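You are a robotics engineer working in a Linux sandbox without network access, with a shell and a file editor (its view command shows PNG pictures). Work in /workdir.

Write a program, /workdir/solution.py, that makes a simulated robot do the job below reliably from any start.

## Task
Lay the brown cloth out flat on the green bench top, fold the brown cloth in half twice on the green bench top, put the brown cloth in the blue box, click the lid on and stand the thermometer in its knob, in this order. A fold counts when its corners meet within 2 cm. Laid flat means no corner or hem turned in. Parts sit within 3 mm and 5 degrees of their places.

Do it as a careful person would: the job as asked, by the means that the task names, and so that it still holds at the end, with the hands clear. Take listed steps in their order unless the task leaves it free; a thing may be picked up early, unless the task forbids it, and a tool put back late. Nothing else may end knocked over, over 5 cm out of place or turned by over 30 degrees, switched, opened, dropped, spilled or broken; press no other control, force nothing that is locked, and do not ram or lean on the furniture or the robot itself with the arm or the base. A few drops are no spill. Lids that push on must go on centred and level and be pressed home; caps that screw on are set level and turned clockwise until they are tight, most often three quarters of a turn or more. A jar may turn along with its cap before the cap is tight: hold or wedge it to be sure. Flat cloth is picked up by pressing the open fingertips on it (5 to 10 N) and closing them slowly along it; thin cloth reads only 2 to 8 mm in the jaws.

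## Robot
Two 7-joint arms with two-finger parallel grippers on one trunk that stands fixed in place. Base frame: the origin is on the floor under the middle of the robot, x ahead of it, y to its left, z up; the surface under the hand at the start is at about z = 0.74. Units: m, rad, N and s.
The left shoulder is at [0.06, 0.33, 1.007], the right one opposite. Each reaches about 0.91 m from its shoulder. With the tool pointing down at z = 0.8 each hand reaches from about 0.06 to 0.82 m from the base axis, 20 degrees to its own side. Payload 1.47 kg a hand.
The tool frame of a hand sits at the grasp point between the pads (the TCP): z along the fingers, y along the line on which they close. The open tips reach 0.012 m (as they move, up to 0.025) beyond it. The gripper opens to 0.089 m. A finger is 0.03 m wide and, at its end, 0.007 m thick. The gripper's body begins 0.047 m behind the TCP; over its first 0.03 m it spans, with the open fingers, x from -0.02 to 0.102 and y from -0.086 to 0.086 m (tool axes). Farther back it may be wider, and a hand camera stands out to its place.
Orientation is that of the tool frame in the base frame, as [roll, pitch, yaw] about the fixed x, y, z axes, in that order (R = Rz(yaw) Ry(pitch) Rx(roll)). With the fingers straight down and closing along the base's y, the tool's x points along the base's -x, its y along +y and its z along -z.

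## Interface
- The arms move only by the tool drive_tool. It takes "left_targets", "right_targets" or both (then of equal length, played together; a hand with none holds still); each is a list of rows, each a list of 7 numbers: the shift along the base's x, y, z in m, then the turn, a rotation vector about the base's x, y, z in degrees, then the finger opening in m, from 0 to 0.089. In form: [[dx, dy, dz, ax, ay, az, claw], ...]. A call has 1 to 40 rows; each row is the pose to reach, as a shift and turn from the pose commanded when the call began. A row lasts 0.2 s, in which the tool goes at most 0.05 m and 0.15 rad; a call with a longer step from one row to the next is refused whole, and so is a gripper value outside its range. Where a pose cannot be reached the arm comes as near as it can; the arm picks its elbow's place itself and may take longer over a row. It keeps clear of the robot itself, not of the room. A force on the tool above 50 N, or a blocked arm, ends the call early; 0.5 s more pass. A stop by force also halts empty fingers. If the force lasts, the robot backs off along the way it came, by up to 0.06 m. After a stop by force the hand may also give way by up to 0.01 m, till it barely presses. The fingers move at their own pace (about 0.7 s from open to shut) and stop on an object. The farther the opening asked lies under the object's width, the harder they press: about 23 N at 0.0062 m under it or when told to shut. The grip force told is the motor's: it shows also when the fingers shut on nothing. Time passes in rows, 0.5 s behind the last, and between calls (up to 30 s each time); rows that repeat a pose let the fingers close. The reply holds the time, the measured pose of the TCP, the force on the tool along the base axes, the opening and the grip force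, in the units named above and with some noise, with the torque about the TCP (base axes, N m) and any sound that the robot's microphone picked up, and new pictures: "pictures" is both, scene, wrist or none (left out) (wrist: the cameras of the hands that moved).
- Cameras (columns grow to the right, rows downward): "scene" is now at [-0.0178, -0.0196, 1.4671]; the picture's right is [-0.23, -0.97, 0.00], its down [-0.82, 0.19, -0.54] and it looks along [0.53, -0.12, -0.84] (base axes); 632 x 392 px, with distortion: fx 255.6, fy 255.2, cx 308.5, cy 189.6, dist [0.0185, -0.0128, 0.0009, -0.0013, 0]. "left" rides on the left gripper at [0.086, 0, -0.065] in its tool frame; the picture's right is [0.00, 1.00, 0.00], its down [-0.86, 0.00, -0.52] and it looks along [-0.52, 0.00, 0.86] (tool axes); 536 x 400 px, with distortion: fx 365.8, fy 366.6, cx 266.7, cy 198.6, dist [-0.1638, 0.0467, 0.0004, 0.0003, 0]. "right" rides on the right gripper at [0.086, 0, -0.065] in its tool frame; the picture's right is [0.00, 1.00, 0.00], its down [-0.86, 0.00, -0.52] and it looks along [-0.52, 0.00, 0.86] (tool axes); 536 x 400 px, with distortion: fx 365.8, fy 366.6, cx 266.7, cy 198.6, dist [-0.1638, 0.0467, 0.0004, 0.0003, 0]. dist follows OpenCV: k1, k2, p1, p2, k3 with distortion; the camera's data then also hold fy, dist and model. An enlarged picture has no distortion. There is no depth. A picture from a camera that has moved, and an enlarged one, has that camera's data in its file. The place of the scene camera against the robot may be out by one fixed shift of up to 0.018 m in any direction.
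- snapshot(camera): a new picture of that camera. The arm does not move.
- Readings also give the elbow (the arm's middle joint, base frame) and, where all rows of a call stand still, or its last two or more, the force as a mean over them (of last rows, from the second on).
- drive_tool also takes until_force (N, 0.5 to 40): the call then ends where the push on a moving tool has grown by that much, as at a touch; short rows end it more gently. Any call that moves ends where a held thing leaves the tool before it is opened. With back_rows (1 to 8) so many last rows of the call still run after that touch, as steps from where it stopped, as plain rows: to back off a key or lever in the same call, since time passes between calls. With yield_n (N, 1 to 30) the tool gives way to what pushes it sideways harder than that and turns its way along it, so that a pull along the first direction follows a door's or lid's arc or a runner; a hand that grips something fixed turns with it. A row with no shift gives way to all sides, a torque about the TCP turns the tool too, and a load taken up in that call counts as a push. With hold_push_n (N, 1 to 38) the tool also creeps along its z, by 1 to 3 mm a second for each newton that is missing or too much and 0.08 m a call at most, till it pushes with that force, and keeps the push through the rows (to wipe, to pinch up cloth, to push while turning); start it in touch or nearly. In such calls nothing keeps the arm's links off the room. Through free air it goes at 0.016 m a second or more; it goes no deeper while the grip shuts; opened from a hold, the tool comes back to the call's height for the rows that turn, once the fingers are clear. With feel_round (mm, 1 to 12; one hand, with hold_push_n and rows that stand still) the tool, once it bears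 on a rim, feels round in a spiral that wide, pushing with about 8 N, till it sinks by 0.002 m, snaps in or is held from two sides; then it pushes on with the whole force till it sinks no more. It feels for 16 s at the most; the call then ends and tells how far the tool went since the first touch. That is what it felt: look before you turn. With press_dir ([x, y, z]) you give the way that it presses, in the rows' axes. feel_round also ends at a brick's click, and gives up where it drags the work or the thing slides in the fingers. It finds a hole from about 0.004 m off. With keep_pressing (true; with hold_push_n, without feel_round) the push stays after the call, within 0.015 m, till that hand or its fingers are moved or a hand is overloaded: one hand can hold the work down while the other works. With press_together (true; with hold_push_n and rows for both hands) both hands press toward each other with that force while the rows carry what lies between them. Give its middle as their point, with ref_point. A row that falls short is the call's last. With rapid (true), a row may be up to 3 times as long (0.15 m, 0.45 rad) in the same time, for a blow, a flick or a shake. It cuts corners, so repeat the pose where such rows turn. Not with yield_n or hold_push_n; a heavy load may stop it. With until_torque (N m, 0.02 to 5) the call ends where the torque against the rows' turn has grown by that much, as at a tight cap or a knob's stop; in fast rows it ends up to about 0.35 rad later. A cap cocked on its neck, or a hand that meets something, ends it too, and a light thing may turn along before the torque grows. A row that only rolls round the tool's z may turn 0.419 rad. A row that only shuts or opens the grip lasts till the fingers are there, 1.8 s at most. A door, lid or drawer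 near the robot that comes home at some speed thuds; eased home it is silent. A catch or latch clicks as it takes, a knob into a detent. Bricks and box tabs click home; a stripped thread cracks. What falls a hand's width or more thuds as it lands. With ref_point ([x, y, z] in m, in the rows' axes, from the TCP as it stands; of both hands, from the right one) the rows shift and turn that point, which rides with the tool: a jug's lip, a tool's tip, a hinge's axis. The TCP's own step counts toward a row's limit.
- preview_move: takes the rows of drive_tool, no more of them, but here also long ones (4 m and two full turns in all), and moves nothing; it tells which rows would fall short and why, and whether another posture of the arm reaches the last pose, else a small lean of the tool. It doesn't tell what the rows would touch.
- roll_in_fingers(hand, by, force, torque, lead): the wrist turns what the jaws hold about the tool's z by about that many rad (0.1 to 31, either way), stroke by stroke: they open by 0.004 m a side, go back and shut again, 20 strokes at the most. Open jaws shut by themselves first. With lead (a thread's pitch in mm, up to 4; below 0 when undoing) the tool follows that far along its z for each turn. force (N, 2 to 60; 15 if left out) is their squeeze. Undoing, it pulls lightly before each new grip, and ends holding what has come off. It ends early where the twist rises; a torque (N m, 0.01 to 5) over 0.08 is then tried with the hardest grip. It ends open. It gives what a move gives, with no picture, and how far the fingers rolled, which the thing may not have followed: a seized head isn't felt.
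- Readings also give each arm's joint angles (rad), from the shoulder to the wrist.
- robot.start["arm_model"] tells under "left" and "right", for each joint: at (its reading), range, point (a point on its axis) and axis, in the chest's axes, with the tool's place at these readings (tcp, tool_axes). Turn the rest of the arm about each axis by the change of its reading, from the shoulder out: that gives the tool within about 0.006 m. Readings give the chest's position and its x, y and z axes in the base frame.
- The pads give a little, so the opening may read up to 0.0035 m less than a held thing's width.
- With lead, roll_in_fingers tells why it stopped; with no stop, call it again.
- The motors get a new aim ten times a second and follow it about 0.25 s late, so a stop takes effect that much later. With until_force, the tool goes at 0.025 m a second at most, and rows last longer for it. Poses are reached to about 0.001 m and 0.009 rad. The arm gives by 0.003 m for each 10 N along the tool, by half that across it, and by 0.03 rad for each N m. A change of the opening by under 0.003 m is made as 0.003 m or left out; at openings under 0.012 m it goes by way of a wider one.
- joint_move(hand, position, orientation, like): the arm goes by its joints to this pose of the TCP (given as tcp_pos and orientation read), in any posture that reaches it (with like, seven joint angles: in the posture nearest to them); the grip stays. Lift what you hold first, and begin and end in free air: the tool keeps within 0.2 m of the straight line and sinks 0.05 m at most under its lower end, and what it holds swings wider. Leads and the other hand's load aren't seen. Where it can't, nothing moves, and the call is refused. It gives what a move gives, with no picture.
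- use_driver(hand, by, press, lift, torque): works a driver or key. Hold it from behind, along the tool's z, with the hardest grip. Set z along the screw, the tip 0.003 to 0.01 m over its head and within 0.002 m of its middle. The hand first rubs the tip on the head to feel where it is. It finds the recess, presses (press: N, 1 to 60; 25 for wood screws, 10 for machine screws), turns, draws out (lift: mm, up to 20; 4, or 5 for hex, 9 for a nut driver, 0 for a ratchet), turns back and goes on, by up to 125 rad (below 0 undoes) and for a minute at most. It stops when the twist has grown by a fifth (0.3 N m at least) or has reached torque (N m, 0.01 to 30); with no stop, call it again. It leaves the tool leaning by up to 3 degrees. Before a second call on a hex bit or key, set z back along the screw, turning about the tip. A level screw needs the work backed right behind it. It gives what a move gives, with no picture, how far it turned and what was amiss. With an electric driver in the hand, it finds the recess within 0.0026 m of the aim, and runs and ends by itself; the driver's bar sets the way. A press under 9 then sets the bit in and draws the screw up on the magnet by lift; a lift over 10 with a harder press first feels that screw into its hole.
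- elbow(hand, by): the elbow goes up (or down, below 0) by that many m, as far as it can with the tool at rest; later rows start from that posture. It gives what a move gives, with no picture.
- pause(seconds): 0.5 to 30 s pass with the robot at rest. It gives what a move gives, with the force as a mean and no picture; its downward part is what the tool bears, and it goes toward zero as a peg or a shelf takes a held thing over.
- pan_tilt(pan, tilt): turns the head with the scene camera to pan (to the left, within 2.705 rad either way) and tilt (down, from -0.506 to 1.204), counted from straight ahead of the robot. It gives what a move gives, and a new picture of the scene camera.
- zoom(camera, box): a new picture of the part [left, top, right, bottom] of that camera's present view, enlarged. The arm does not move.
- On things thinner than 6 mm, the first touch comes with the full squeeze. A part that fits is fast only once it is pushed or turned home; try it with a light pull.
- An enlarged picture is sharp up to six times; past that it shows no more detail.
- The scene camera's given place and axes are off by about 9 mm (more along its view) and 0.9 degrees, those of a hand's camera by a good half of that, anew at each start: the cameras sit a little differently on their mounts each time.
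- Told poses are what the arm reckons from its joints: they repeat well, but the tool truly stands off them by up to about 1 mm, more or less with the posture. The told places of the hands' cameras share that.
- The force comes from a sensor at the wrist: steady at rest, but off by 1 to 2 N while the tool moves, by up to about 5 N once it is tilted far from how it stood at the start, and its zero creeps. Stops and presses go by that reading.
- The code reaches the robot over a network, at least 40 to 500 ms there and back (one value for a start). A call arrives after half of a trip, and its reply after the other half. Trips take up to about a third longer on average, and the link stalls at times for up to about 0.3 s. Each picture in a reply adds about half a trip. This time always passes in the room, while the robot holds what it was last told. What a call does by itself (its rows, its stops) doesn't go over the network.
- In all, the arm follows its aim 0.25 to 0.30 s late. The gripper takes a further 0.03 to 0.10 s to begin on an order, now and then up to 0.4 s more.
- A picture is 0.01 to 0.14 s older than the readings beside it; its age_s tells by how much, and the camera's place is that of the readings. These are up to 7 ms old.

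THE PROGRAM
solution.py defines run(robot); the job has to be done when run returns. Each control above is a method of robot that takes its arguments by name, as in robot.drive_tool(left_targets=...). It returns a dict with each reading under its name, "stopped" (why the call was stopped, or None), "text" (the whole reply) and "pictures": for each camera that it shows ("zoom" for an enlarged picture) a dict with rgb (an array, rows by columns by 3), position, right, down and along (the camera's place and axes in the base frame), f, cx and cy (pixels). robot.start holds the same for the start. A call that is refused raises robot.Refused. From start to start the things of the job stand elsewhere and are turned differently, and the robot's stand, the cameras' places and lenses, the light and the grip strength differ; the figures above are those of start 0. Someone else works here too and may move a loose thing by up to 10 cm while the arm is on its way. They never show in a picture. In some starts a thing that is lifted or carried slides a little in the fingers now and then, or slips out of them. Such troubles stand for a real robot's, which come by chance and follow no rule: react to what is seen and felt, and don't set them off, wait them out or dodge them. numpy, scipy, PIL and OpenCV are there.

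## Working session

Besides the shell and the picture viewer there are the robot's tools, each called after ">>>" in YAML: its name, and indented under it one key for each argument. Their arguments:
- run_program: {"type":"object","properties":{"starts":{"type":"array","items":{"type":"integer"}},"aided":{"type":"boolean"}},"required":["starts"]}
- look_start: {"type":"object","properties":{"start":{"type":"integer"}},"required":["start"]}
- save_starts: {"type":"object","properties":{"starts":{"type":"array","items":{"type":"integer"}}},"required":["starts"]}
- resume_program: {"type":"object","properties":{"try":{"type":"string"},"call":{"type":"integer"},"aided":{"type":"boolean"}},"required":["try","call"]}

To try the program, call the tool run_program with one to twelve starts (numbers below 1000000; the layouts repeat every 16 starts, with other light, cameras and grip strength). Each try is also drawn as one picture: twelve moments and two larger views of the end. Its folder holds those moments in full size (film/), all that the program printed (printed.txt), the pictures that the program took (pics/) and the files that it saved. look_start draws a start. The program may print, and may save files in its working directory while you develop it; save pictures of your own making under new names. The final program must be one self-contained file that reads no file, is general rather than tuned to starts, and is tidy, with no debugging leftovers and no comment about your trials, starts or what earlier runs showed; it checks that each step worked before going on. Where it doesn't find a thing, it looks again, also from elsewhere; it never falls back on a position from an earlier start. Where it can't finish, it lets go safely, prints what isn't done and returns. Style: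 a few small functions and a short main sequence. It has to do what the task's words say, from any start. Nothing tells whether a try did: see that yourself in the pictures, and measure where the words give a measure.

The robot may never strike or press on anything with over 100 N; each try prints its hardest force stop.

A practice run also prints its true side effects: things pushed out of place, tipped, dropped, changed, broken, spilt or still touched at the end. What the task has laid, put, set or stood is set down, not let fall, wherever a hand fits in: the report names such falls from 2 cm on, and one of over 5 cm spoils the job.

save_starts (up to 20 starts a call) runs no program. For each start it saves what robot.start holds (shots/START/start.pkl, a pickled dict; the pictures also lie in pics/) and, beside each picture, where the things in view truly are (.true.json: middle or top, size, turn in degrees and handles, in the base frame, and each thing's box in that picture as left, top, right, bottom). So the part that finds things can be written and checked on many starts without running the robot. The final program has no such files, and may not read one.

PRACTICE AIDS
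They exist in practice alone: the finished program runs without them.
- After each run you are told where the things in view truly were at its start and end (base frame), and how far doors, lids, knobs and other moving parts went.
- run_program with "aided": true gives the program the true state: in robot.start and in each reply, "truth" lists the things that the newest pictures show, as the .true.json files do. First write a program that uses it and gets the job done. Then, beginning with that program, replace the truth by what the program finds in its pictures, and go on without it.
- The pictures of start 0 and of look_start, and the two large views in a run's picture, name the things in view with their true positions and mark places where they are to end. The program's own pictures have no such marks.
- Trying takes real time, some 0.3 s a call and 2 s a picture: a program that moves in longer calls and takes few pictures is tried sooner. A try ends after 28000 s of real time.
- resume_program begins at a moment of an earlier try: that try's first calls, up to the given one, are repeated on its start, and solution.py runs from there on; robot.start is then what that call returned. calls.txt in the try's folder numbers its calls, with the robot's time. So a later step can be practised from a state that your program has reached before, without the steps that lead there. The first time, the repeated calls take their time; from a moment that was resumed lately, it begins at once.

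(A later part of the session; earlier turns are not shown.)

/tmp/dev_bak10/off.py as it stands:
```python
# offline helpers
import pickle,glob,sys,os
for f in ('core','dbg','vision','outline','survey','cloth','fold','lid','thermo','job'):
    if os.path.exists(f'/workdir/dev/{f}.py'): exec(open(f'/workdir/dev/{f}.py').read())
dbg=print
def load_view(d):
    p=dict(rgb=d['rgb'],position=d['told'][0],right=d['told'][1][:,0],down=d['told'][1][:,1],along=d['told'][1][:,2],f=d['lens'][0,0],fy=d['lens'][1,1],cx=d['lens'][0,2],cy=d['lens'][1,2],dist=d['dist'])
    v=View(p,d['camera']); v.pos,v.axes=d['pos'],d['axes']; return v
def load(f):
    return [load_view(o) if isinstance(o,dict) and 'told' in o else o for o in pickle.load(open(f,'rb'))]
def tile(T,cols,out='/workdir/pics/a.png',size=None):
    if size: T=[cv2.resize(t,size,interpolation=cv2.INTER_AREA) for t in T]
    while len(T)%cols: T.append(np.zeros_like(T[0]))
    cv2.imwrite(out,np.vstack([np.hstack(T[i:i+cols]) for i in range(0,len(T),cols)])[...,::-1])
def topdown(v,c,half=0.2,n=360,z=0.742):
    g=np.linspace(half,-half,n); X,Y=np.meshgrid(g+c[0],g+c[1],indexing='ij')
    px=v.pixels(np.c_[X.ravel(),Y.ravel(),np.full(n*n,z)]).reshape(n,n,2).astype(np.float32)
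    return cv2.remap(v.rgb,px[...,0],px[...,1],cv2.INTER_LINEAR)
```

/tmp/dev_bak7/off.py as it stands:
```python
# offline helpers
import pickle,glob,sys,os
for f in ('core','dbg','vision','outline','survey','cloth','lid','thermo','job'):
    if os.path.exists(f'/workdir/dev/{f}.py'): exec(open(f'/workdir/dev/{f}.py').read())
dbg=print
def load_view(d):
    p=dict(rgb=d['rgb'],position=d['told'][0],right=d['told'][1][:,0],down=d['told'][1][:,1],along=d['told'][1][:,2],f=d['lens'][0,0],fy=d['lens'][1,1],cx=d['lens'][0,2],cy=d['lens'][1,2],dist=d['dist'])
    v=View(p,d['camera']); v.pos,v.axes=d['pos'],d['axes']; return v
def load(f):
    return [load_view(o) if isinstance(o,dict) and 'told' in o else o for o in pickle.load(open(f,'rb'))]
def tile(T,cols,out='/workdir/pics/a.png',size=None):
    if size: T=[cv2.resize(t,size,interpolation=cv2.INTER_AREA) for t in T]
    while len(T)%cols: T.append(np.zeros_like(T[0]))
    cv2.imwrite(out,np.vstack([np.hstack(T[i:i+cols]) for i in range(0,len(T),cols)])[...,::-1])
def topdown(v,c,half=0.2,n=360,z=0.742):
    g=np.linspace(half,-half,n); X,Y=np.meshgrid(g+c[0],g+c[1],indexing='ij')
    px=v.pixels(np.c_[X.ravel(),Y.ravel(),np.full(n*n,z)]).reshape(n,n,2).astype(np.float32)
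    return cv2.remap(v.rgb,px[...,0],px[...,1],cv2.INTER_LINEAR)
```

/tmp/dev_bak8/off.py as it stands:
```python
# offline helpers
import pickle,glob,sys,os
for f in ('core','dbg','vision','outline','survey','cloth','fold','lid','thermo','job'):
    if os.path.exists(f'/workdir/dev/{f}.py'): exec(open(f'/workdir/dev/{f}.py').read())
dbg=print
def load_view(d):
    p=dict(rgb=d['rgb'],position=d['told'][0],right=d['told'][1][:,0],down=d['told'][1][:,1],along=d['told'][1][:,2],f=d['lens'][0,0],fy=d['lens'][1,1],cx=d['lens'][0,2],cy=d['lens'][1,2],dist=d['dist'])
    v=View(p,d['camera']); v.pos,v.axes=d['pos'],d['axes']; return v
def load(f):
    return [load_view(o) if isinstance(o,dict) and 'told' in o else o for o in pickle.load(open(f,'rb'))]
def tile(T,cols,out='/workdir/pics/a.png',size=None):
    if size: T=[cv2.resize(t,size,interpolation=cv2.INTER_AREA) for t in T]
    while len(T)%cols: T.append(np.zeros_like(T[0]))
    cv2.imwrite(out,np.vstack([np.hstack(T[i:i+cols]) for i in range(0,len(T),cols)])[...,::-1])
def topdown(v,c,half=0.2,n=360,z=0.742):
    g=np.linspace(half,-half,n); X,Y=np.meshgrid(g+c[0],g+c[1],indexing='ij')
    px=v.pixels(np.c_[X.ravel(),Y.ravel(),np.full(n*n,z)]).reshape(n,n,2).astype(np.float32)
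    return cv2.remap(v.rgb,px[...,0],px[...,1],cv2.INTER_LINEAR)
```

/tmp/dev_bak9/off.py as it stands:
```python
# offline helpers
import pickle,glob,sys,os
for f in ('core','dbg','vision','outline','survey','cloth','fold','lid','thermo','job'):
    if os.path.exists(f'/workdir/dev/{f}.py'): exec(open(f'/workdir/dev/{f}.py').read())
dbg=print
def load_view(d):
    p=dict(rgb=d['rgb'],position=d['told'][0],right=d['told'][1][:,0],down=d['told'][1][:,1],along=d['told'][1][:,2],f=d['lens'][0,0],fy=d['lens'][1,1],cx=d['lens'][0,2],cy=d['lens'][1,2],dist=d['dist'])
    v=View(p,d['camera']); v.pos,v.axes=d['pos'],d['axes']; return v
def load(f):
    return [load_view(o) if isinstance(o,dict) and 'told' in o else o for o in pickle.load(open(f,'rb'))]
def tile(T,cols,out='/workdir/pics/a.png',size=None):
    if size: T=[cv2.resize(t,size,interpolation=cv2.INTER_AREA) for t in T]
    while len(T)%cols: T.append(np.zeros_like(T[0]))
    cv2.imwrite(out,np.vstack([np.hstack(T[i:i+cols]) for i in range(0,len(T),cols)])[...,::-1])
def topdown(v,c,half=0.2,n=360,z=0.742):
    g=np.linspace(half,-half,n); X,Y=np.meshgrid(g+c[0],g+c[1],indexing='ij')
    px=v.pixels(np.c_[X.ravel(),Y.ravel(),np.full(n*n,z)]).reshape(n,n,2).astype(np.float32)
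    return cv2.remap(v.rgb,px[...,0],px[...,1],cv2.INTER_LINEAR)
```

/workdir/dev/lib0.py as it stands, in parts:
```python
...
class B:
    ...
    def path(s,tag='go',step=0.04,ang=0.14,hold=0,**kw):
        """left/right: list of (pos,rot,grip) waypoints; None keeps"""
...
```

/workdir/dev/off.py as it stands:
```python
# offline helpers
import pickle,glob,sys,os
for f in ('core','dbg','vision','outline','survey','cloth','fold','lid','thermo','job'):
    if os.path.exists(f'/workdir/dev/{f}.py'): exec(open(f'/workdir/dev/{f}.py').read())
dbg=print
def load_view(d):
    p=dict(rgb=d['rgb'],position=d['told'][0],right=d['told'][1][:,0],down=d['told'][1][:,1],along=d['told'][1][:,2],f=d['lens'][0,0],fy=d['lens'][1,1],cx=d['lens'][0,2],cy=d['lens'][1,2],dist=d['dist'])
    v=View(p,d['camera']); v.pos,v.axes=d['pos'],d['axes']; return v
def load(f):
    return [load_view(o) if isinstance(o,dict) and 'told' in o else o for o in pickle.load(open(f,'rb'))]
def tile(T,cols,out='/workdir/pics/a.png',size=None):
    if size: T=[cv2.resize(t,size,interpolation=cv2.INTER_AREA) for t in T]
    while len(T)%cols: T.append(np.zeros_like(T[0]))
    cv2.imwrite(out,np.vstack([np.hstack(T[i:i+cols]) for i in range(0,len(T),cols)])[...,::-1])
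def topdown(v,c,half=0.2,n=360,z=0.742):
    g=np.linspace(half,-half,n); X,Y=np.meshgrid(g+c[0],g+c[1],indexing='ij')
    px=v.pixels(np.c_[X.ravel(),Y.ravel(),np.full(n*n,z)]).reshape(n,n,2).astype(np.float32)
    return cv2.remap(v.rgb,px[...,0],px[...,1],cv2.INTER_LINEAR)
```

```bash
cd /workdir && ROWS=1 python3 /tmp/seq.py 8 240 053_start1:1-16 053_start5:1-16 | grep -v tucked | head -70
```

```text
(no output)
```

View /workdir/pics/a.png

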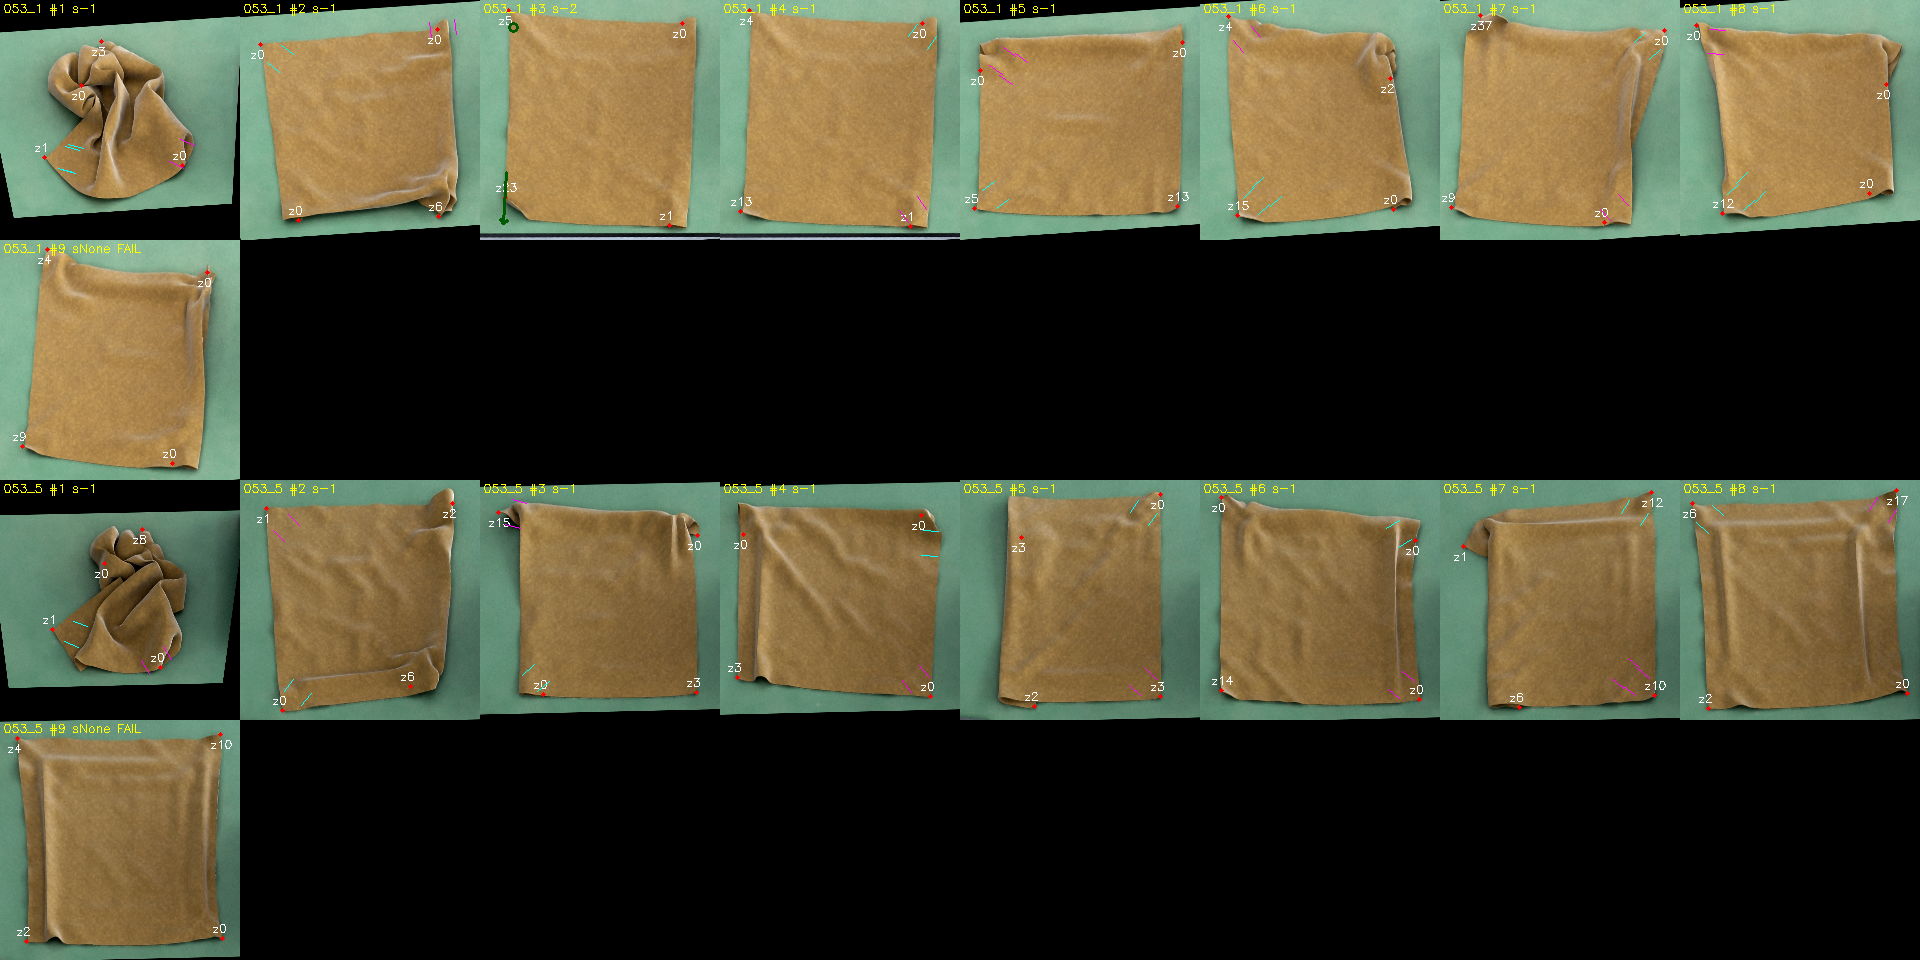

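```bash
cd /workdir && cat mont.py; cat > /tmp/cropm.py <<'E'
# cropm.py out cols W l,t,r,b files...
import sys,cv2,numpy as np,os
out,cols,W=sys.argv[1],int(sys.argv[2]),int(sys.argv[3]); l,t,r,b=map(int,sys.argv[4].split(','))
ims=[]
for f in sys.argv[5:]:
    im=cv2.imread(f)
    if 'scene' in f: im=im[t:b,l:r]
    H=int(W*(b-t)/(r-l)); im=cv2.resize(im,(W,H),interpolation=cv2.INTER_CUBIC)
    cv2.putText(im,os.path.basename(f)[:-4],(3,14),0,0.45,(0,255,255),1); ims.append(im)
while len(ims)%cols: ims.append(ims[0]*0)
cv2.imwrite(out,np.vstack([np.hstack(ims[i:i+cols]) for i in range(0,len(ims),cols)]))
E
d=runs/053_start5/pics; python3 /tmp/cropm.py pics/a.png 6 320 90,80,400,380 $d/{126,128,129,130,131,136}_scene.png $d/{145,147,148,149,150,154}_scene.png $d/{163,165,166,167,168,173}_scene.png $d/{182,184,185,186,187,192}_scene.png
```

```text
import sys,glob
from PIL import Image, ImageDraw
def mont(files,out,cols=3,w=536):
    ims=[Image.open(f).convert('RGB') for f in files]
    ims=[i.resize((w,int(i.height*w/i.width))) for i in ims]
    h=max(i.height for i in ims)
    rows=(len(ims)+cols-1)//cols
    M=Image.new('RGB',(w*cols,h*rows))
    for k,i in enumerate(ims):
        ImageDraw.Draw(i).text((3,3),'/'.join(files[k].split('/')[-3:]).replace('/pics','').replace('.png',''),fill=(255,255,0))
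        M.paste(i,((k%cols)*w,(k//cols)*h))
    M.save(out)
if __name__=='__main__':
    mont(sys.argv[4:],sys.argv[1],int(sys.argv[2]),int(sys.argv[3]))
```

View /workdir/pics/a.png

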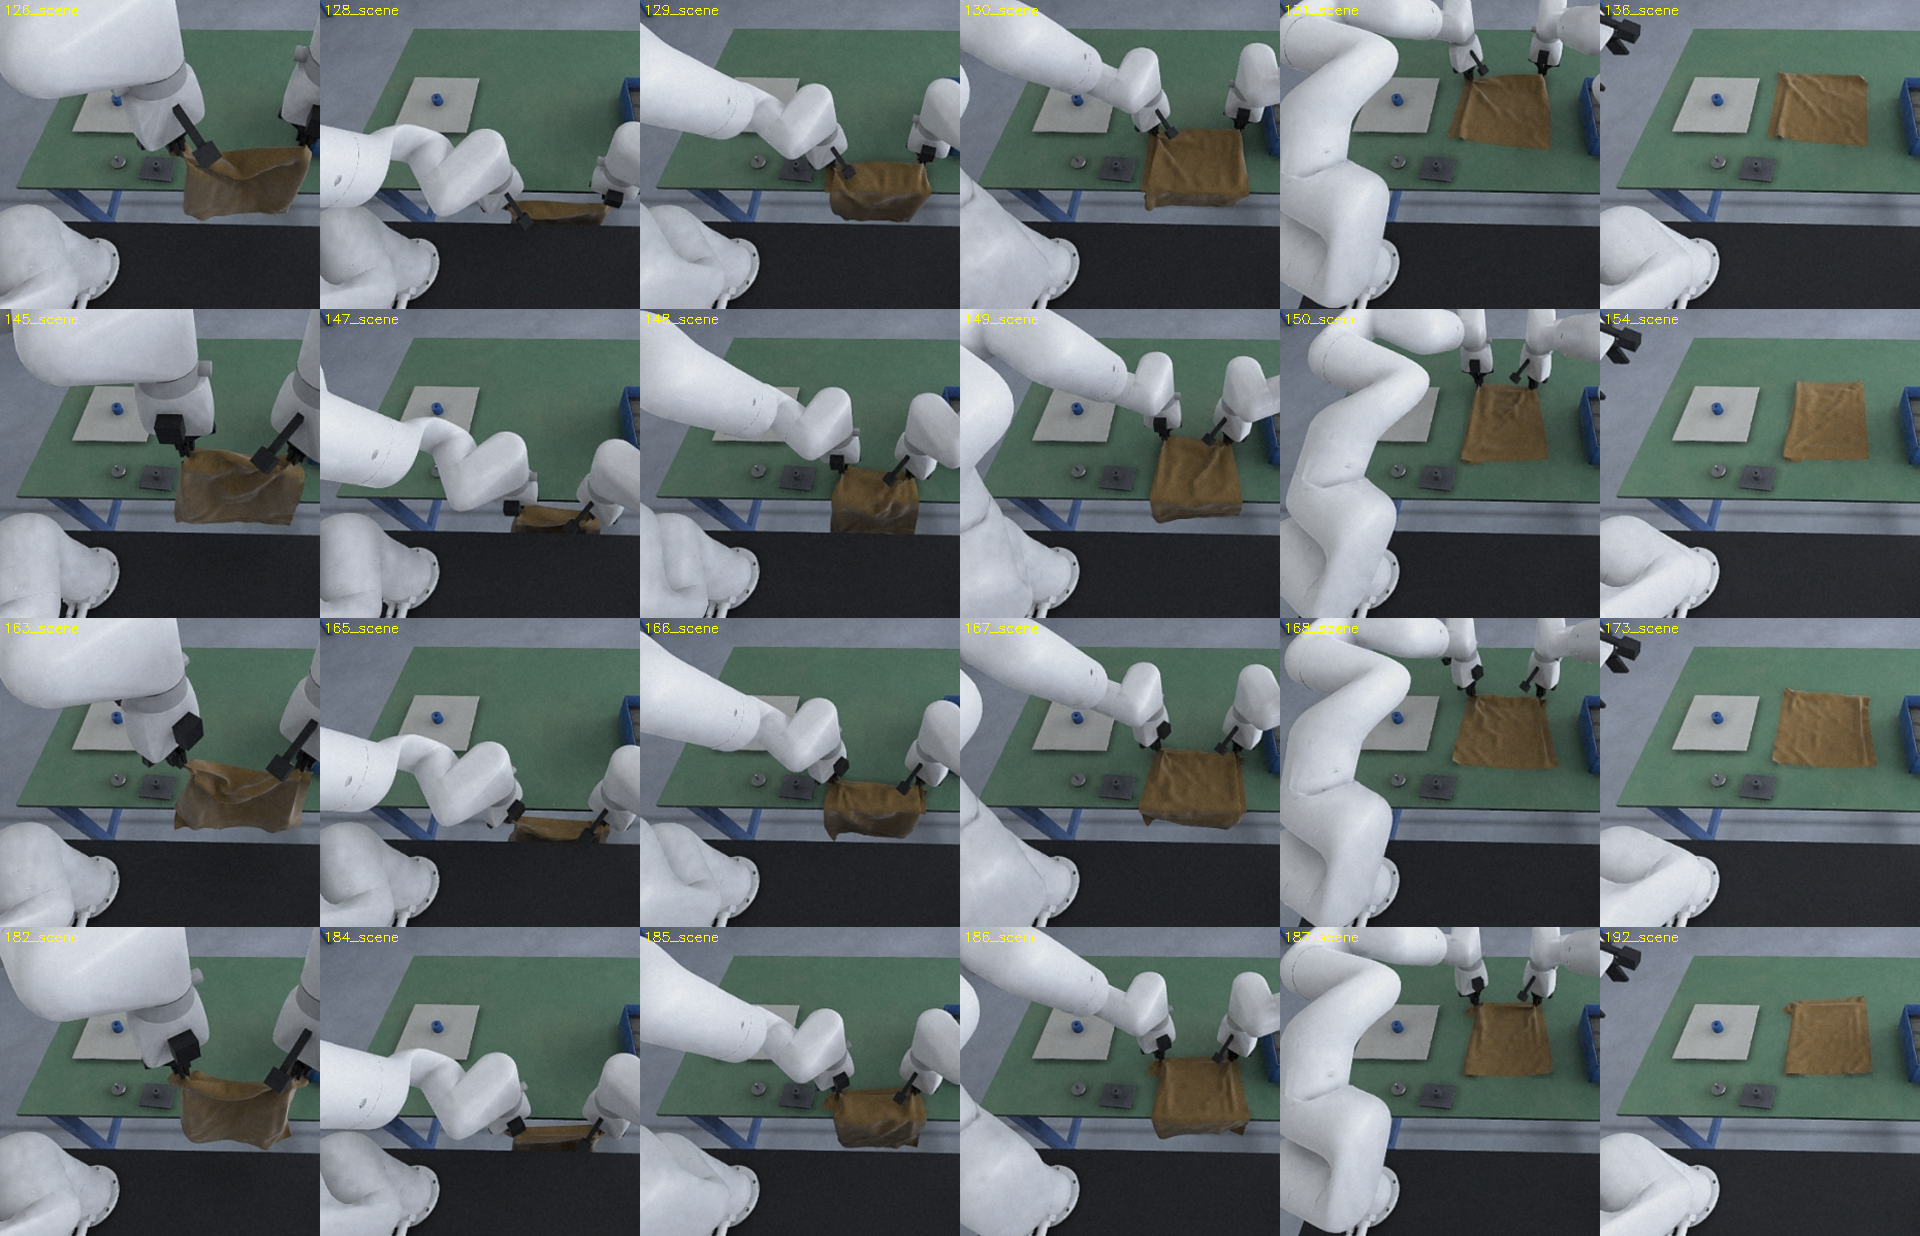

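```bash
cd /workdir && for s in 15 14 6; do echo == $s; awk '/^STAGE 1/{f=1} /^STAGE 2/{f=0} f' runs/053_start$s/log.txt | grep -v STATE | cut -c1-230 | head -42; done | head -110
```

```text
== 15
STAGE 1 real 1106
[183] go<hover<scoop_up  t=451.2 | l [0.6478, 0.0551, 0.8066] y271 l[-3, 0] F[0.4, -0.2, 0.7] w0.0392 | r [0.6518, -0.0751, 0.8084] y-268 l[-3, 0] F[0.0, 0.0, 0.2] w0.0392
[184] look<hover<scoop_up snapshot t=451.2 taken
   stray 0
   TRUE cloth hover  0.5 0.751 d [325, 10, 326, 8, 328, 323]
[185] go<pinch<scoop_up  t=453.2 | l [0.6488, 0.0542, 0.7726] y272 l[-3, 0] F[0.4, -0.6, 1.1] w0.0392 | r [0.6513, -0.0757, 0.7722] y-268 l[-3, 0] F[-0.3, 0.6, -0.1] w0.0392
[186] press<pinch<scoop_up  t=455.5 | l [0.6503, 0.0545, 0.765] y272 l[-3, 0] F[-1.2, 0.9, 8.5] w0.04 | r [0.6537, -0.075, 0.7653] y-268 l[-3, 0] F[-1.9, -1.1, 8.0] w0.0396
[187] press<pinch<scoop_up  t=459.2 | l [0.6325, 0.0533, 0.7662] y272 l[-7, -1] F[1.9, -0.9, 7.4] w0.0064 | r [0.6368, -0.0747, 0.7666] y-268 l[-7, 0] F[1.9, 0.8, 8.2] w0.002
[188] pinch<scoop_up<second_fold  t=461.6 | l [0.6305, 0.054, 0.7796] y272 l[-7, 0] F[0.2, -0.7, 0.5] w0.0064 | r [0.6337, -0.0756, 0.779] y-268 l[-7, 0] F[0.0, 0.4, -0.3] w0.002
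[189] go<scoop_up<second_fold  t=463.7 | l [0.6102, 0.0535, 0.7951] y272 l[-7, 0] F[0.2, -1.2, 0.8] w0.0064 | r [0.6133, -0.0769, 0.7935] y-268 l[-7, 0] F[-0.1, 0.6, -0.1] w0.002
   TRUE cloth held  0.46 0.783 d [320, 51, 278, 8, 281, 318]
   LEFT left 0.00
   LEFT right 0.04
[190] go<through<second_fold  t=469.4 | l [0.3505, 0.0576, 0.7738] y271 l[0, 0] F[0.3, -0.2, 0.7] w0.0064 | r [0.3503, -0.0692, 0.7742] y-270 l[0, 0] F[-0.1, 0.0, 0.0] w0.002
   TRUE cloth laid  0.26 0.77 d [139, 120, 30, 6, 30, 141]
[191] go<slip_off<second_fold  t=471.5 | l [0.3509, 0.0575, 0.7742] y271 l[0, 0] F[0.1, -0.3, 0.7] w0.0176 | r [0.3504, -0.0696, 0.7742] y-270 l[0, 0] F[-0.3, -0.3, 0.3] w0.018
[192] slip_off<second_fold<pack_cloth  t=474.0 | l [0.3175, 0.0579, 0.8233] y271 l[0, 0] F[0.1, -0.2, 0.4] w0.0176 | r [0.3172, -0.0685, 0.8245] y-270 l[0, 0] F[-0.2, -0.1, -0.2] w0.018
[193] look<second_fold<pack_cloth snapshot t=474.0 taken
   TRUE cloth off  0.26 0.765 d [139, 137, 11, 6, 7, 141]
[194] go<brush<second_fold  t=476.7 | l [0.3814, 0.0578, 0.7899] y270 l[-3, 0] F[0.2, -0.1, 0.7] w0.0117 | r [0.3814, -0.0696, 0.7893] y-270 l[-3, 0] F[0.1, 0.0, -0.4] w0.0117
[195] go<brush<second_fold  t=477.9 | l [0.3823, 0.0571, 0.7754] y270 l[-3, 0] F[0.2, -0.4, 0.6] w0.0117 | r [0.3822, -0.0694, 0.7752] y-270 l[-3, 0] F[-0.1, 0.0, -0.2] w0.0117
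[196] press<brush<second_fold  t=482.7 | l [0.3556, 0.0573, 0.7653] y270 l[-3, 0] F[0.6, -0.4, 2.8] w0.0656 | r [0.3564, -0.0687, 0.765] y-270 l[-3, 0] F[0.2, -0.3, 2.3] w0.066
[197] go<brush<second_fold  t=484.4 | l [0.355, 0.0573, 0.8142] y270 l[-3, 0] F[0.1, -0.3, 0.4] w0.0656 | r [0.3548, -0.0696, 0.8139] y-270 l[-3, 0] F[0.0, 0.1, -0.3] w0.0656
[198] park<pack_cloth<persist  t=491.1 | l [0.35, 0.4398, 1.1] y90 l[0, 0] F[0.0, -0.2, 0.6] w0.0889 q[1.2, -1.2, -0.7, 2.1, -0.8, 2.0, -1.0] | r [0.35, -0.4401, 1.0994] y-90 l[0, 0] F[-0.2, -0.1, -0.3] w0.0889 q[1.5, -1.4, -0.7, 
[199] reset_posture<park<pack_cloth joint_move t=492.9 | l [0.3501, 0.4399, 1.1001] y90 l[0, 0] F[0.3, -0.3, 0.6] w0.0889 q[0.6, -0.7, -0.6, 2.1, -0.4, 1.6, -1.5]
[200] reset_posture<park<pack_cloth joint_move t=495.0 | r [0.3501, -0.4398, 1.0998] y-90 l[0, 0] F[-0.1, 0.0, -0.1] w0.0889 q[0.6, -0.7, -0.6, 2.1, -0.4, 1.6, -1.5]
[201] look<see_cloth<pack_cloth snapshot t=495.0 taken
[202] zoom<see_cloth<pack_cloth zoom t=495.0 5.49 times
   TRUE cloth  [[0.334, -0.085, 0.741], [0.434, 0.01, 0.745], [0.333, -0.082, 0.746], [0.337, -0.091, 0.742]] 0.26 0.764 d [137, 136, 10, 6, 5, 140]
   SEEN sides [0.167  0.1636 0.1653 0.1644] blunt 0.0039 dent 0.0026 bulge 0.0010 area 0.266
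FAILED the cloth does not come out neat
[203] park<persist  t=497.1 | l [0.3499, 0.4398, 1.1] y90 l[0, 0] F[0.0, -0.3, 0.5] w0.0889 q[0.6, -0.7, -0.6, 2.1, -0.4, 1.6, -1.5] | r [0.3501, -0.4399, 1.1002] y-90 l[0, 0] F[-0.3, -0.2, -0.1] w0.0889 q[0.6, -0.7, -0.6, 2.1, -0
== 14
STAGE 1 real 995
[159] go<hover<scoop_up  t=386.9 | l [0.6382, 0.0844, 0.8073] y268 l[-3, 0] F[0.3, 0.3, 0.0] w0.0388 | r [0.6335, -0.0428, 0.8083] y-272 l[-3, 0] F[-0.2, -0.1, 0.6] w0.0388
[160] look<hover<scoop_up snapshot t=386.9 taken
   stray 0
   TRUE cloth hover  0.49 0.758 d [314, 11, 323, 11, 323, 314]
[161] go<pinch<scoop_up  t=389.2 | l [0.6386, 0.0844, 0.7718] y268 l[-3, 0] F[0.0, 0.1, -0.1] w0.0388 | r [0.6334, -0.0434, 0.7719] y-272 l[-3, 0] F[-0.3, 0.1, 0.2] w0.0388
[162] press<pinch<scoop_up  t=391.5 | l [0.6401, 0.0844, 0.7648] y268 l[-3, 0] F[-1.0, 1.5, 8.1] w0.0396 | r [0.6347, -0.043, 0.7641] y-272 l[-3, 0] F[-1.2, -0.8, 8.3] w0.0396
[163] press<pinch<scoop_up  t=395.3 | l [0.6241, 0.0845, 0.766] y268 l[-7, 0] F[2.0, -0.1, 8.0] w0.0024 | r [0.6191, -0.0423, 0.7662] y-272 l[-7, 1] F[1.6, -0.6, 8.3] w0.0083
[164] pinch<scoop_up<second_fold  t=398.4 | l [0.6195, 0.0851, 0.7782] y268 l[-7, 0] F[0.2, 0.2, 0.0] w0.0024 | r [0.6154, -0.0426, 0.7781] y-272 l[-7, 0] F[-0.3, 0.0, 0.5] w0.0024
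[165] go<scoop_up<second_fold  t=400.6 | l [0.5995, 0.0863, 0.7932] y268 l[-7, 0] F[0.5, 0.2, -0.1] w0.0024 | r [0.5946, -0.0422, 0.7936] y-272 l[-7, 0] F[0.0, 0.0, 0.3] w0.0024
   TRUE cloth held  0.46 0.78 d [267, 11, 319, 59, 277, 310]
   LEFT left 0.00
   LEFT right 0.65
[166] go<scoop_up<second_fold  t=402.4 | l [0.6195, 0.0855, 0.7783] y268 l[-7, 0] F[0.3, 0.3, -0.3] w0.0024 | r [0.6159, -0.0432, 0.7775] y-272 l[-7, 0] F[-0.5, -0.1, 0.5] w0.0024
FAILED a ply stays on the bench
[167] let_go<put_cloth_down<pack_cloth  t=404.1 | l [0.6201, 0.0854, 0.7691] y268 l[-7, 0] F[0.2, 0.3, 0.3] w0.0024 | r [0.6169, -0.0422, 0.771] y-272 l[-7, 0] F[-0.2, 0.2, 1.4] w0.0024 stopped in row 2 (right hand): FORCE
[168] let_go<put_cloth_down<pack_cloth  t=406.0 | l [0.6203, 0.0853, 0.7694] y268 l[-7, 0] F[0.1, 0.3, 0.0] w0.0272 | r [0.6159, -0.0428, 0.7706] y-272 l[-7, 0] F[0.0, -0.3, 0.7] w0.0272
[169] park<pack_cloth<persist  t=412.5 | l [0.3491, 0.4398, 1.0991] y90 l[0, 0] F[0.3, 0.4, 0.1] w0.0864 q[0.5, -0.7, -0.6, 2.2, -0.4, 1.6, -1.5] | r [0.35, -0.4401, 1.1001] y-90 l[0, 0] F[-0.5, 0.7, -0.1] w0.0887 q[0.5, -0.7, -0.
[170] look<see_cloth<pack_cloth snapshot t=412.5 taken
[171] zoom<see_cloth<pack_cloth zoom t=412.5 3.27 times
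   TRUE cloth  [[0.627, -0.06, 0.752], [0.328, -0.06, 0.746], [0.319, -0.054, 0.741], [0.639, -0.048, 0.741]] 0.48 0.761 d [299, 11, 320, 20, 308, 311]
   SEEN sides [0.3157 0.1634 0.3274 0.1643] blunt 0.0077 dent 0.0084 bulge 0.0042 area 0.508
STAGE 1 real 1079
[172] go<hover<scoop_up  t=420.0 | l [0.6387, 0.0883, 0.8072] y265 l[-3, 0] F[0.5, 0.2, 0.0] w0.0396 | r [0.6264, -0.0432, 0.8067] y-275 l[-3, 0] F[-0.1, -0.1, 0.7] w0.0399
[173] look<hover<scoop_up snapshot t=420.0 taken
   stray 0
   TRUE cloth hover  0.48 0.761 d [299, 11, 320, 20, 308, 311]
[174] go<pinch<scoop_up  t=422.2 | l [0.6394, 0.0867, 0.7724] y265 l[-3, 0] F[0.2, 0.4, -0.1] w0.0396 | r [0.6277, -0.0425, 0.7722] y-275 l[-3, 0] F[-0.1, -0.5, 0.6] w0.0399
[175] press<pinch<scoop_up  t=424.5 | l [0.6406, 0.087, 0.7647] y265 l[-3, 0] F[-1.2, 0.6, 7.6] w0.0399 | r [0.6287, -0.0421, 0.7642] y-275 l[-3, 0] F[-1.4, -1.1, 9.0] w0.0408
[176] press<pinch<scoop_up  t=428.3 | l [0.624, 0.088, 0.7657] y265 l[-7, 0] F[1.9, -0.4, 8.1] w0.0048 | r [0.6127, -0.0394, 0.7663] y-275 l[-7, 1] F[1.6, 0.2, 8.6] w0.0036
[177] pinch<scoop_up<second_fold  t=430.6 | l [0.621, 0.0892, 0.7791] y265 l[-7, 1] F[0.4, -0.2, -0.2] w0.0027 | r [0.6096, -0.041, 0.779] y-275 l[-7, 0] F[-0.1, 0.2, 0.3] w0.0032
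[178] go<scoop_up<second_fold  t=432.8 | l [0.6006, 0.0907, 0.794] y265 l[-7, 1] F[0.4, -0.2, -0.1] w0.0027 | r [0.5893, -0.0393, 0.7943] y-275 l[-7, 0] F[0.2, 0.3, 0.6] w0.0032
   TRUE cloth held  0.43 0.783 d [262, 11, 271, 17, 272, 262]
   LEFT left 0.00
   LEFT right 0.00
[179] go<through<second_fold  t=438.6 | l [0.3435, 0.0838, 0.7755] y269 l[0, 0] F[0.4, -0.9, 2.1] w0.0027 | r [0.3411, -0.0423, 0.7752] y-271 l[0, 0] F[0.0, 0.1, 2.8] w0.0032
   TRUE cloth laid  0.26 0.766 d [32, 11, 39, 17, 42, 32]
[180] go<slip_off<second_fold  t=440.8 | l [0.3437, 0.084, 0.7747] y269 l[0, 0] F[0.1, 0.1, 0.1] w0.018 | r [0.3412, -0.0424, 0.7741] y-271 l[0, 0] F[-0.5, 0.2, 0.5] w0.0184
[181] slip_off<second_fold<pack_cloth  t=443.4 | l [0.3103, 0.0848, 0.8253] y269 l[0, 0] F[0.2, 0.0, -0.4] w0.018 | r [0.3081, -0.0417, 0.8258] y-271 l[0, 0] F[-0.3, 0.2, 0.5] w0.0184
[182] look<second_fold<pack_cloth snapshot t=443.4 taken
   TRUE cloth off  0.26 0.76 d [12, 10, 37, 29, 21, 30]
[183] go<brush<second_fold  t=446.1 | l [0.3742, 0.0836, 0.7902] y269 l[-3, 0] F[0.2, 0.1, -0.1] w0.0121 | r [0.3723, -0.0429, 0.7894] y-271 l[-3, 0] F[-0.3, -0.1, 0.5] w0.0124
== 6
STAGE 1 real 618
[124] go<hover<scoop_up  t=241.8 | l [0.6521, 0.1195, 0.8066] y271 l[-3, 0] F[0.2, 0.1, -0.5] w0.0397 | r [0.6554, -0.0104, 0.807] y-269 l[-3, 0] F[0.3, -0.6, 0.1] w0.0403
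[125] look<hover<scoop_up snapshot t=241.8 taken
   stray 0
   TRUE cloth hover  0.51 0.752 d [327, 8, 324, 12, 323, 328]
[126] go<pinch<scoop_up  t=243.3 | l [0.6534, 0.1194, 0.7729] y271 l[-3, 0] F[0.5, 0.2, -0.1] w0.0397 | r [0.6552, -0.0126, 0.7715] y-269 l[-3, 0] F[0.4, 0.1, 0.2] w0.0403
[127] press<pinch<scoop_up  t=245.3 | l [0.6551, 0.1196, 0.7653] y271 l[-3, 0] F[-1.1, 1.2, 8.1] w0.0403 | r [0.6563, -0.012, 0.7649] y-269 l[-3, 0] F[-1.3, -1.7, 8.4] w0.0406
[128] press<pinch<scoop_up  t=248.5 | l [0.6384, 0.1178, 0.7663] y271 l[-7, -1] F[1.6, -0.8, 8.3] w0.0026 | r [0.6393, -0.011, 0.7665] y-269 l[-6, 0] F[1.8, 0.6, 8.5] w0.0058
[129] pinch<scoop_up<second_fold  t=250.3 | l [0.6351, 0.119, 0.7799] y271 l[-7, 0] F[0.0, -0.5, 0.0] w0.0026 | r [0.6367, -0.0126, 0.7795] y-269 l[-7, 0] F[0.2, 0.3, 0.1] w0.0026
[130] go<scoop_up<second_fold  t=251.9 | l [0.6145, 0.1183, 0.7945] y271 l[-7, 0] F[-0.1, -0.3, 0.1] w0.0026 | r [0.6169, -0.0134, 0.7948] y-269 l[-7, 0] F[0.3, 0.4, 0.2] w0.0026
   TRUE cloth held  0.44 0.785 d [284, 8, 287, 33, 280, 291]
   LEFT left 0.00
   LEFT right 0.00
[131] go<through<second_fold  t=257.5 | l [0.358, 0.1206, 0.7757] y270 l[0, 0] F[0.7, -0.9, 3.5] w0.0026 | r [0.3571, -0.0048, 0.7763] y-270 l[0, 0] F[0.0, -0.4, 5.1] w0.0026
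   TRUE cloth laid  0.26 0.765 d [37, 8, 45, 35, 33, 53]
[132] go<slip_off<second_fold  t=260.0 | l [0.3573, 0.1215, 0.7745] y270 l[0, 0] F[-0.1, 0.1, 0.1] w0.0182 | r [0.3569, -0.0043, 0.7772] y-270 l[0, 0] F[0.1, -0.2, 0.6] w0.0176
[133] slip_off<second_fold<pack_cloth  t=262.1 | l [0.3258, 0.1208, 0.8258] y270 l[0, 0] F[-0.2, 0.2, -0.4] w0.0182 | r [0.3243, -0.0061, 0.8229] y-270 l[0, 0] F[0.1, -0.3, 0.1] w0.0176
[134] look<second_fold<pack_cloth snapshot t=262.1 taken
   TRUE cloth off  0.27 0.76 d [7, 8, 42, 41, 4, 49]
[135] go<brush<second_fold  t=264.1 | l [0.3889, 0.1203, 0.7903] y270 l[-3, 0] F[0.4, 0.0, -0.1] w0.0115 | r [0.3885, -0.0045, 0.7902] y-270 l[-3, 0] F[-0.1, 0.1, 0.6] w0.0115
[136] go<brush<second_fold  t=265.1 | l [0.3893, 0.1209, 0.7743] y270 l[-3, 0] F[-0.1, 0.0, 0.1] w0.0115 | r [0.3882, -0.0047, 0.7752] y-270 l[-3, 0] F[0.4, 0.1, 0.5] w0.0115
[137] press<brush<second_fold  t=269.7 | l [0.3634, 0.1201, 0.7653] y270 l[-3, 0] F[0.6, 0.3, 3.0] w0.0666 | r [0.3616, -0.005, 0.7659] y-270 l[-3, 0] F[0.7, 0.1, 2.3] w0.0666
[138] go<brush<second_fold  t=271.0 | l [0.3621, 0.1211, 0.8139] y270 l[-3, 0] F[0.1, 0.0, -0.3] w0.0659 | r [0.3605, -0.0055, 0.8147] y-270 l[-3, 0] F[0.2, -0.1, 0.2] w0.0659
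[139] park<pack_cloth<persist  t=277.3 | l [0.3502, 0.4403, 1.0997] y90 l[0, 0] F[0.0, 0.0, 0.1] w0.0883 q[1.2, -1.2, -0.7, 2.1, -0.8, 2.0, -1.0] | r [0.3506, -0.4397, 1.0997] y-90 l[0, 0] F[0.2, 0.0, 0.4] w0.0883 q[1.5, -1.4, -0.
[140] reset_posture<park<pack_cloth joint_move t=278.9 | l [0.3502, 0.4394, 1.0997] y90 l[0, 0] F[0.0, 0.1, 0.2] w0.0883 q[0.6, -0.7, -0.6, 2.2, -0.4, 1.6, -1.5]
[141] reset_posture<park<pack_cloth joint_move t=280.6 | r [0.3502, -0.4395, 1.1] y-90 l[0, 0] F[0.2, 0.0, 0.4] w0.0883 q[0.6, -0.7, -0.6, 2.1, -0.4, 1.6, -1.5]
[142] look<see_cloth<pack_cloth snapshot t=280.6 taken
[143] zoom<see_cloth<pack_cloth zoom t=280.6 5.00 times
   TRUE cloth  [[0.332, -0.02, 0.744], [0.328, -0.025, 0.742], [0.332, -0.019, 0.741], [0.341, -0.01, 0.757]] 0.27 0.757 d [6, 7, 20, 18, 3, 24]
   SEEN sides [0.169  0.1652 0.1647 0.1643] blunt 0.0049 dent 0.0032 bulge 0.0017 area 0.268
```

```bash
cd /workdir && python3 mont.py pics/a.png 7 272 runs/053_start15/pics/{187,188,189,190,191,197}_left.png runs/053_start15/pics/202_zoom.png runs/053_start14/pics/{163,164,165}_right.png runs/053_start14/pics/171_zoom.png runs/053_start14/pics/{176,179,180}_right.png  runs/053_start6/pics/{128,129,130,131,132,138}_right.png runs/053_start6/pics/143_zoom.png runs/053_start6/pics/{128,129,130,131,132,138}_left.png runs/053_start6/pics/134_right.png
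```

```text
Traceback (most recent call last):
  File "/workdir/mont.py", line 14, in <module>
    mont(sys.argv[4:],sys.argv[1],int(sys.argv[2]),int(sys.argv[3]))
    ~~~~^^^^^^^^^^^^^^^^^^^^^^^^^^^^^^^^^^^^^^^^^^^^^^^^^^^^^^^^^^^^
  File "/workdir/mont.py", line 4, in mont
    ims=[Image.open(f).convert('RGB') for f in files]
         ~~~~~~~~~~^^^
FileNotFoundError: [Errno 2] No such file or directory: 'runs/053_start15/pics/187_left.png'
```

View /workdir/pics/a.png

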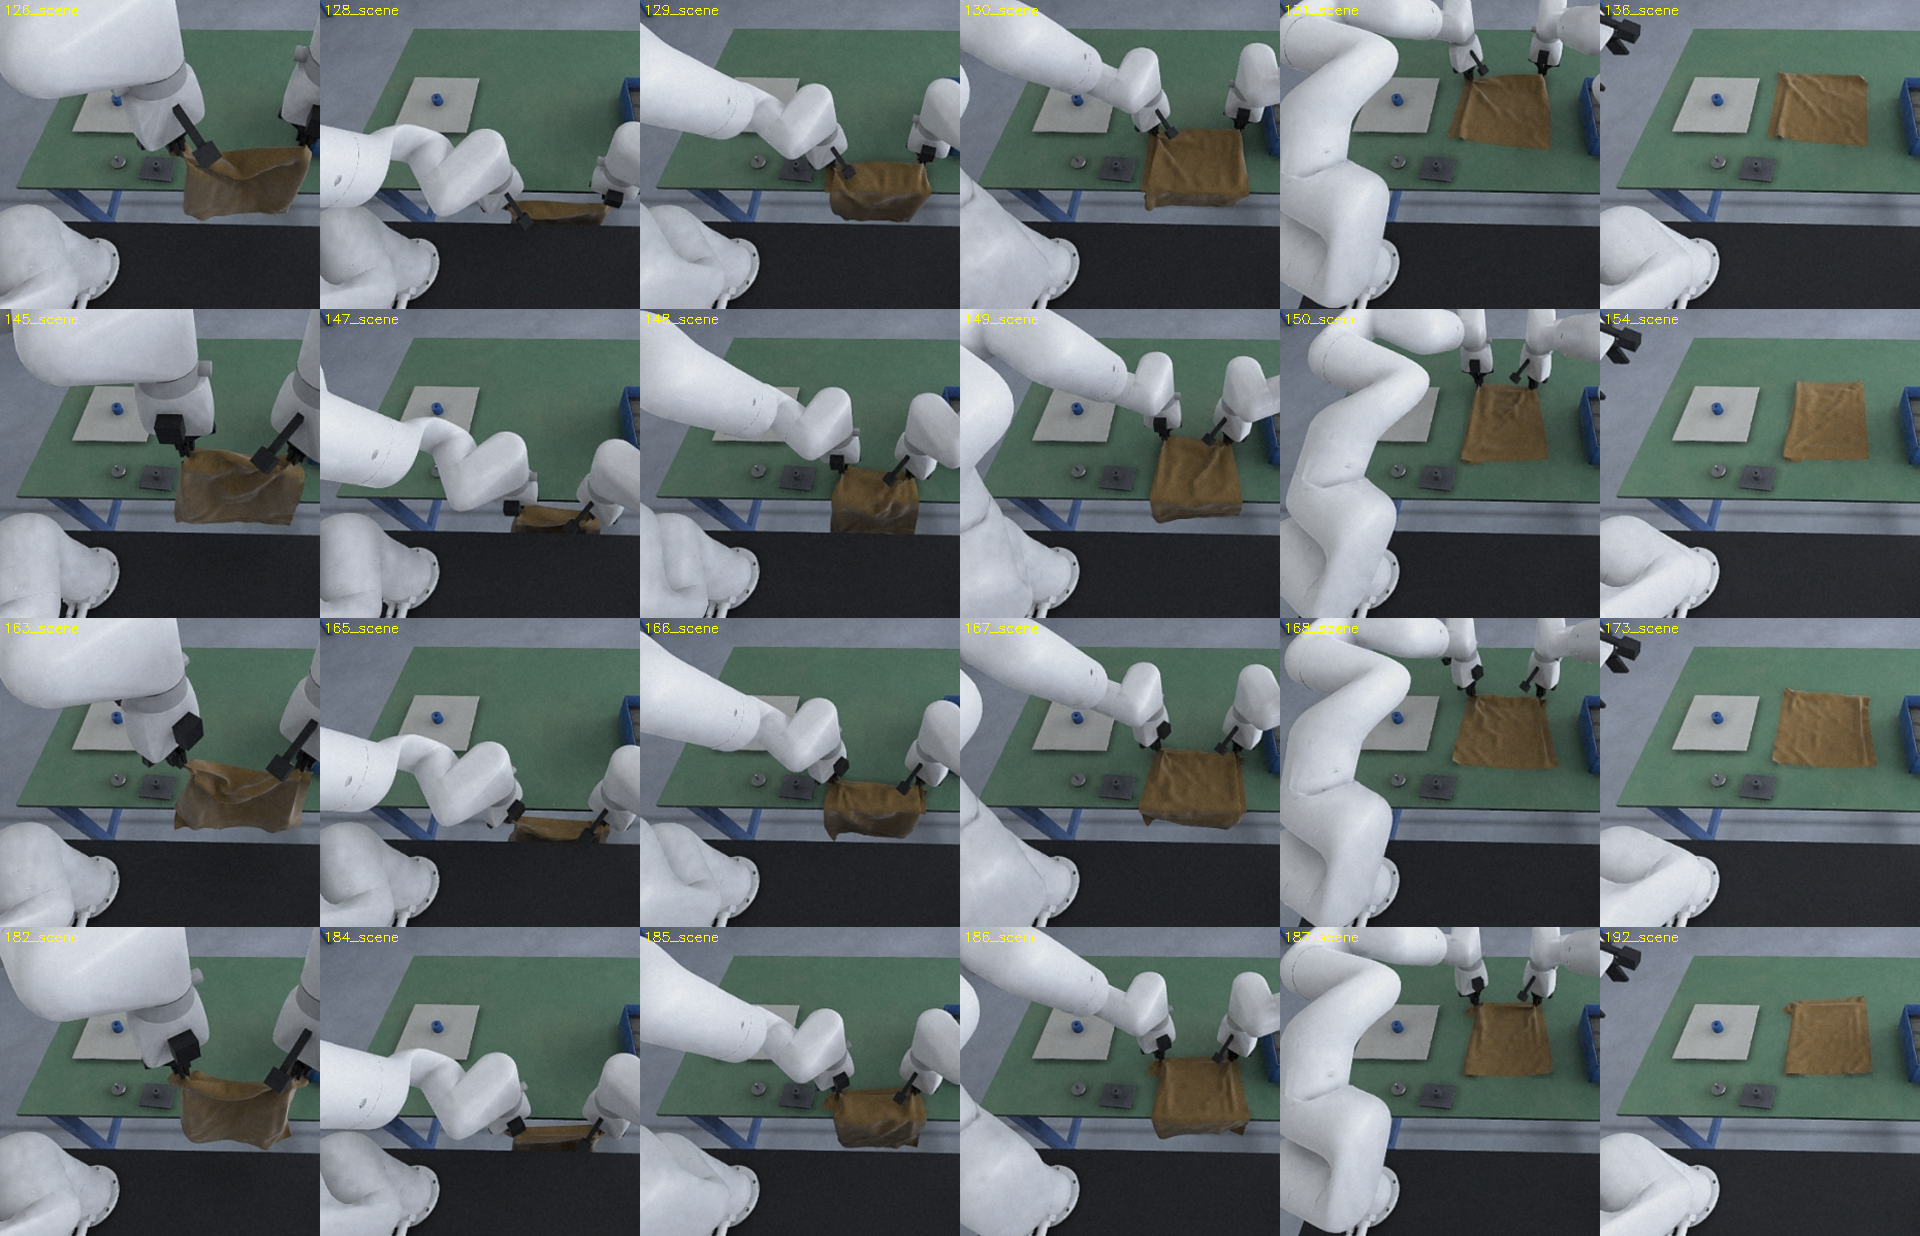

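```bash
cd /workdir && ls runs/053_start15/pics/*.png | tail -26 | xargs -n1 basename | tr '\n' ' '; echo; ls runs/053_start14/pics/*.png | tail -52 | xargs -n1 basename | tr '\n' ' '; echo; ls runs/053_start6/pics/*.png | xargs -n1 basename | grep -E '^1[1-4]' | tr '\n' ' '; tail -5 runs/053_start15/calls.txt
```

```text
203_scene.png 204_left.png 204_right.png 208_scene.png 209_zoom.png 211_scene.png 213_left.png 213_right.png 214_left.png 214_right.png 215_left.png 215_right.png 216_left.png 216_right.png 217_left.png 217_right.png 217_scene.png 218_left.png 218_right.png 220_right.png 223_left.png 223_right.png 224_left.png 224_right.png 229_scene.png 230_zoom.png 
156_scene.png 161_scene.png 162_zoom.png 164_scene.png 166_left.png 166_right.png 167_left.png 167_right.png 169_left.png 169_right.png 170_left.png 170_right.png 170_scene.png 172_left.png 172_right.png 172_scene.png 173_left.png 173_right.png 177_scene.png 178_zoom.png 180_scene.png 182_left.png 182_right.png 183_left.png 183_right.png 184_left.png 184_right.png 185_left.png 185_right.png 191_scene.png 192_zoom.png 194_scene.png 196_left.png 196_right.png 197_left.png 197_right.png 198_left.png 198_right.png 199_left.png 199_right.png 200_left.png 200_right.png 200_scene.png 201_left.png 201_right.png 203_right.png 206_left.png 206_right.png 207_left.png 207_right.png 212_scene.png 213_zoom.png 
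111_right.png 112_right.png 113_right.png 114_left.png 114_right.png 114_scene.png 116_left.png 116_right.png 116_scene.png 117_left.png 117_right.png 117_scene.png 118_left.png 118_right.png 118_scene.png 119_left.png 119_right.png 119_scene.png 123_scene.png 124_zoom.png 126_scene.png 128_left.png 128_right.png 129_left.png 129_right.png 131_left.png 131_right.png 132_left.png 132_right.png 132_scene.png 134_left.png 134_right.png 134_scene.png 135_left.png 135_right.png 139_scene.png 140_zoom.png 142_scene.png 144_left.png 144_right.png 145_left.png 145_right.png 146_left.png 146_right.png 147_left.png 147_right.png 148_left.png 148_right.png 148_scene.png 149_left.png 149_right.png 198 492.9 s joint_move
199 495.0 s joint_move
200 495.3 s snapshot
201 495.7 s zoom
202 497.1 s drive_tool
```

```bash
cd /workdir && python3 mont.py pics/a.png 7 272 runs/053_start15/pics/{214,215,216,217,218,224}_left.png runs/053_start15/pics/230_zoom.png runs/053_start14/pics/{183,184,185}_right.png runs/053_start14/pics/192_zoom.png runs/053_start14/pics/{197,200,201}_right.png  runs/053_start6/pics/{145,146,147,148,149,151,155}_right.png runs/053_start6/pics/{145,146,147,148,149,155}_left.png runs/053_start14/pics/213_zoom.png
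```

```text
(no output)
```

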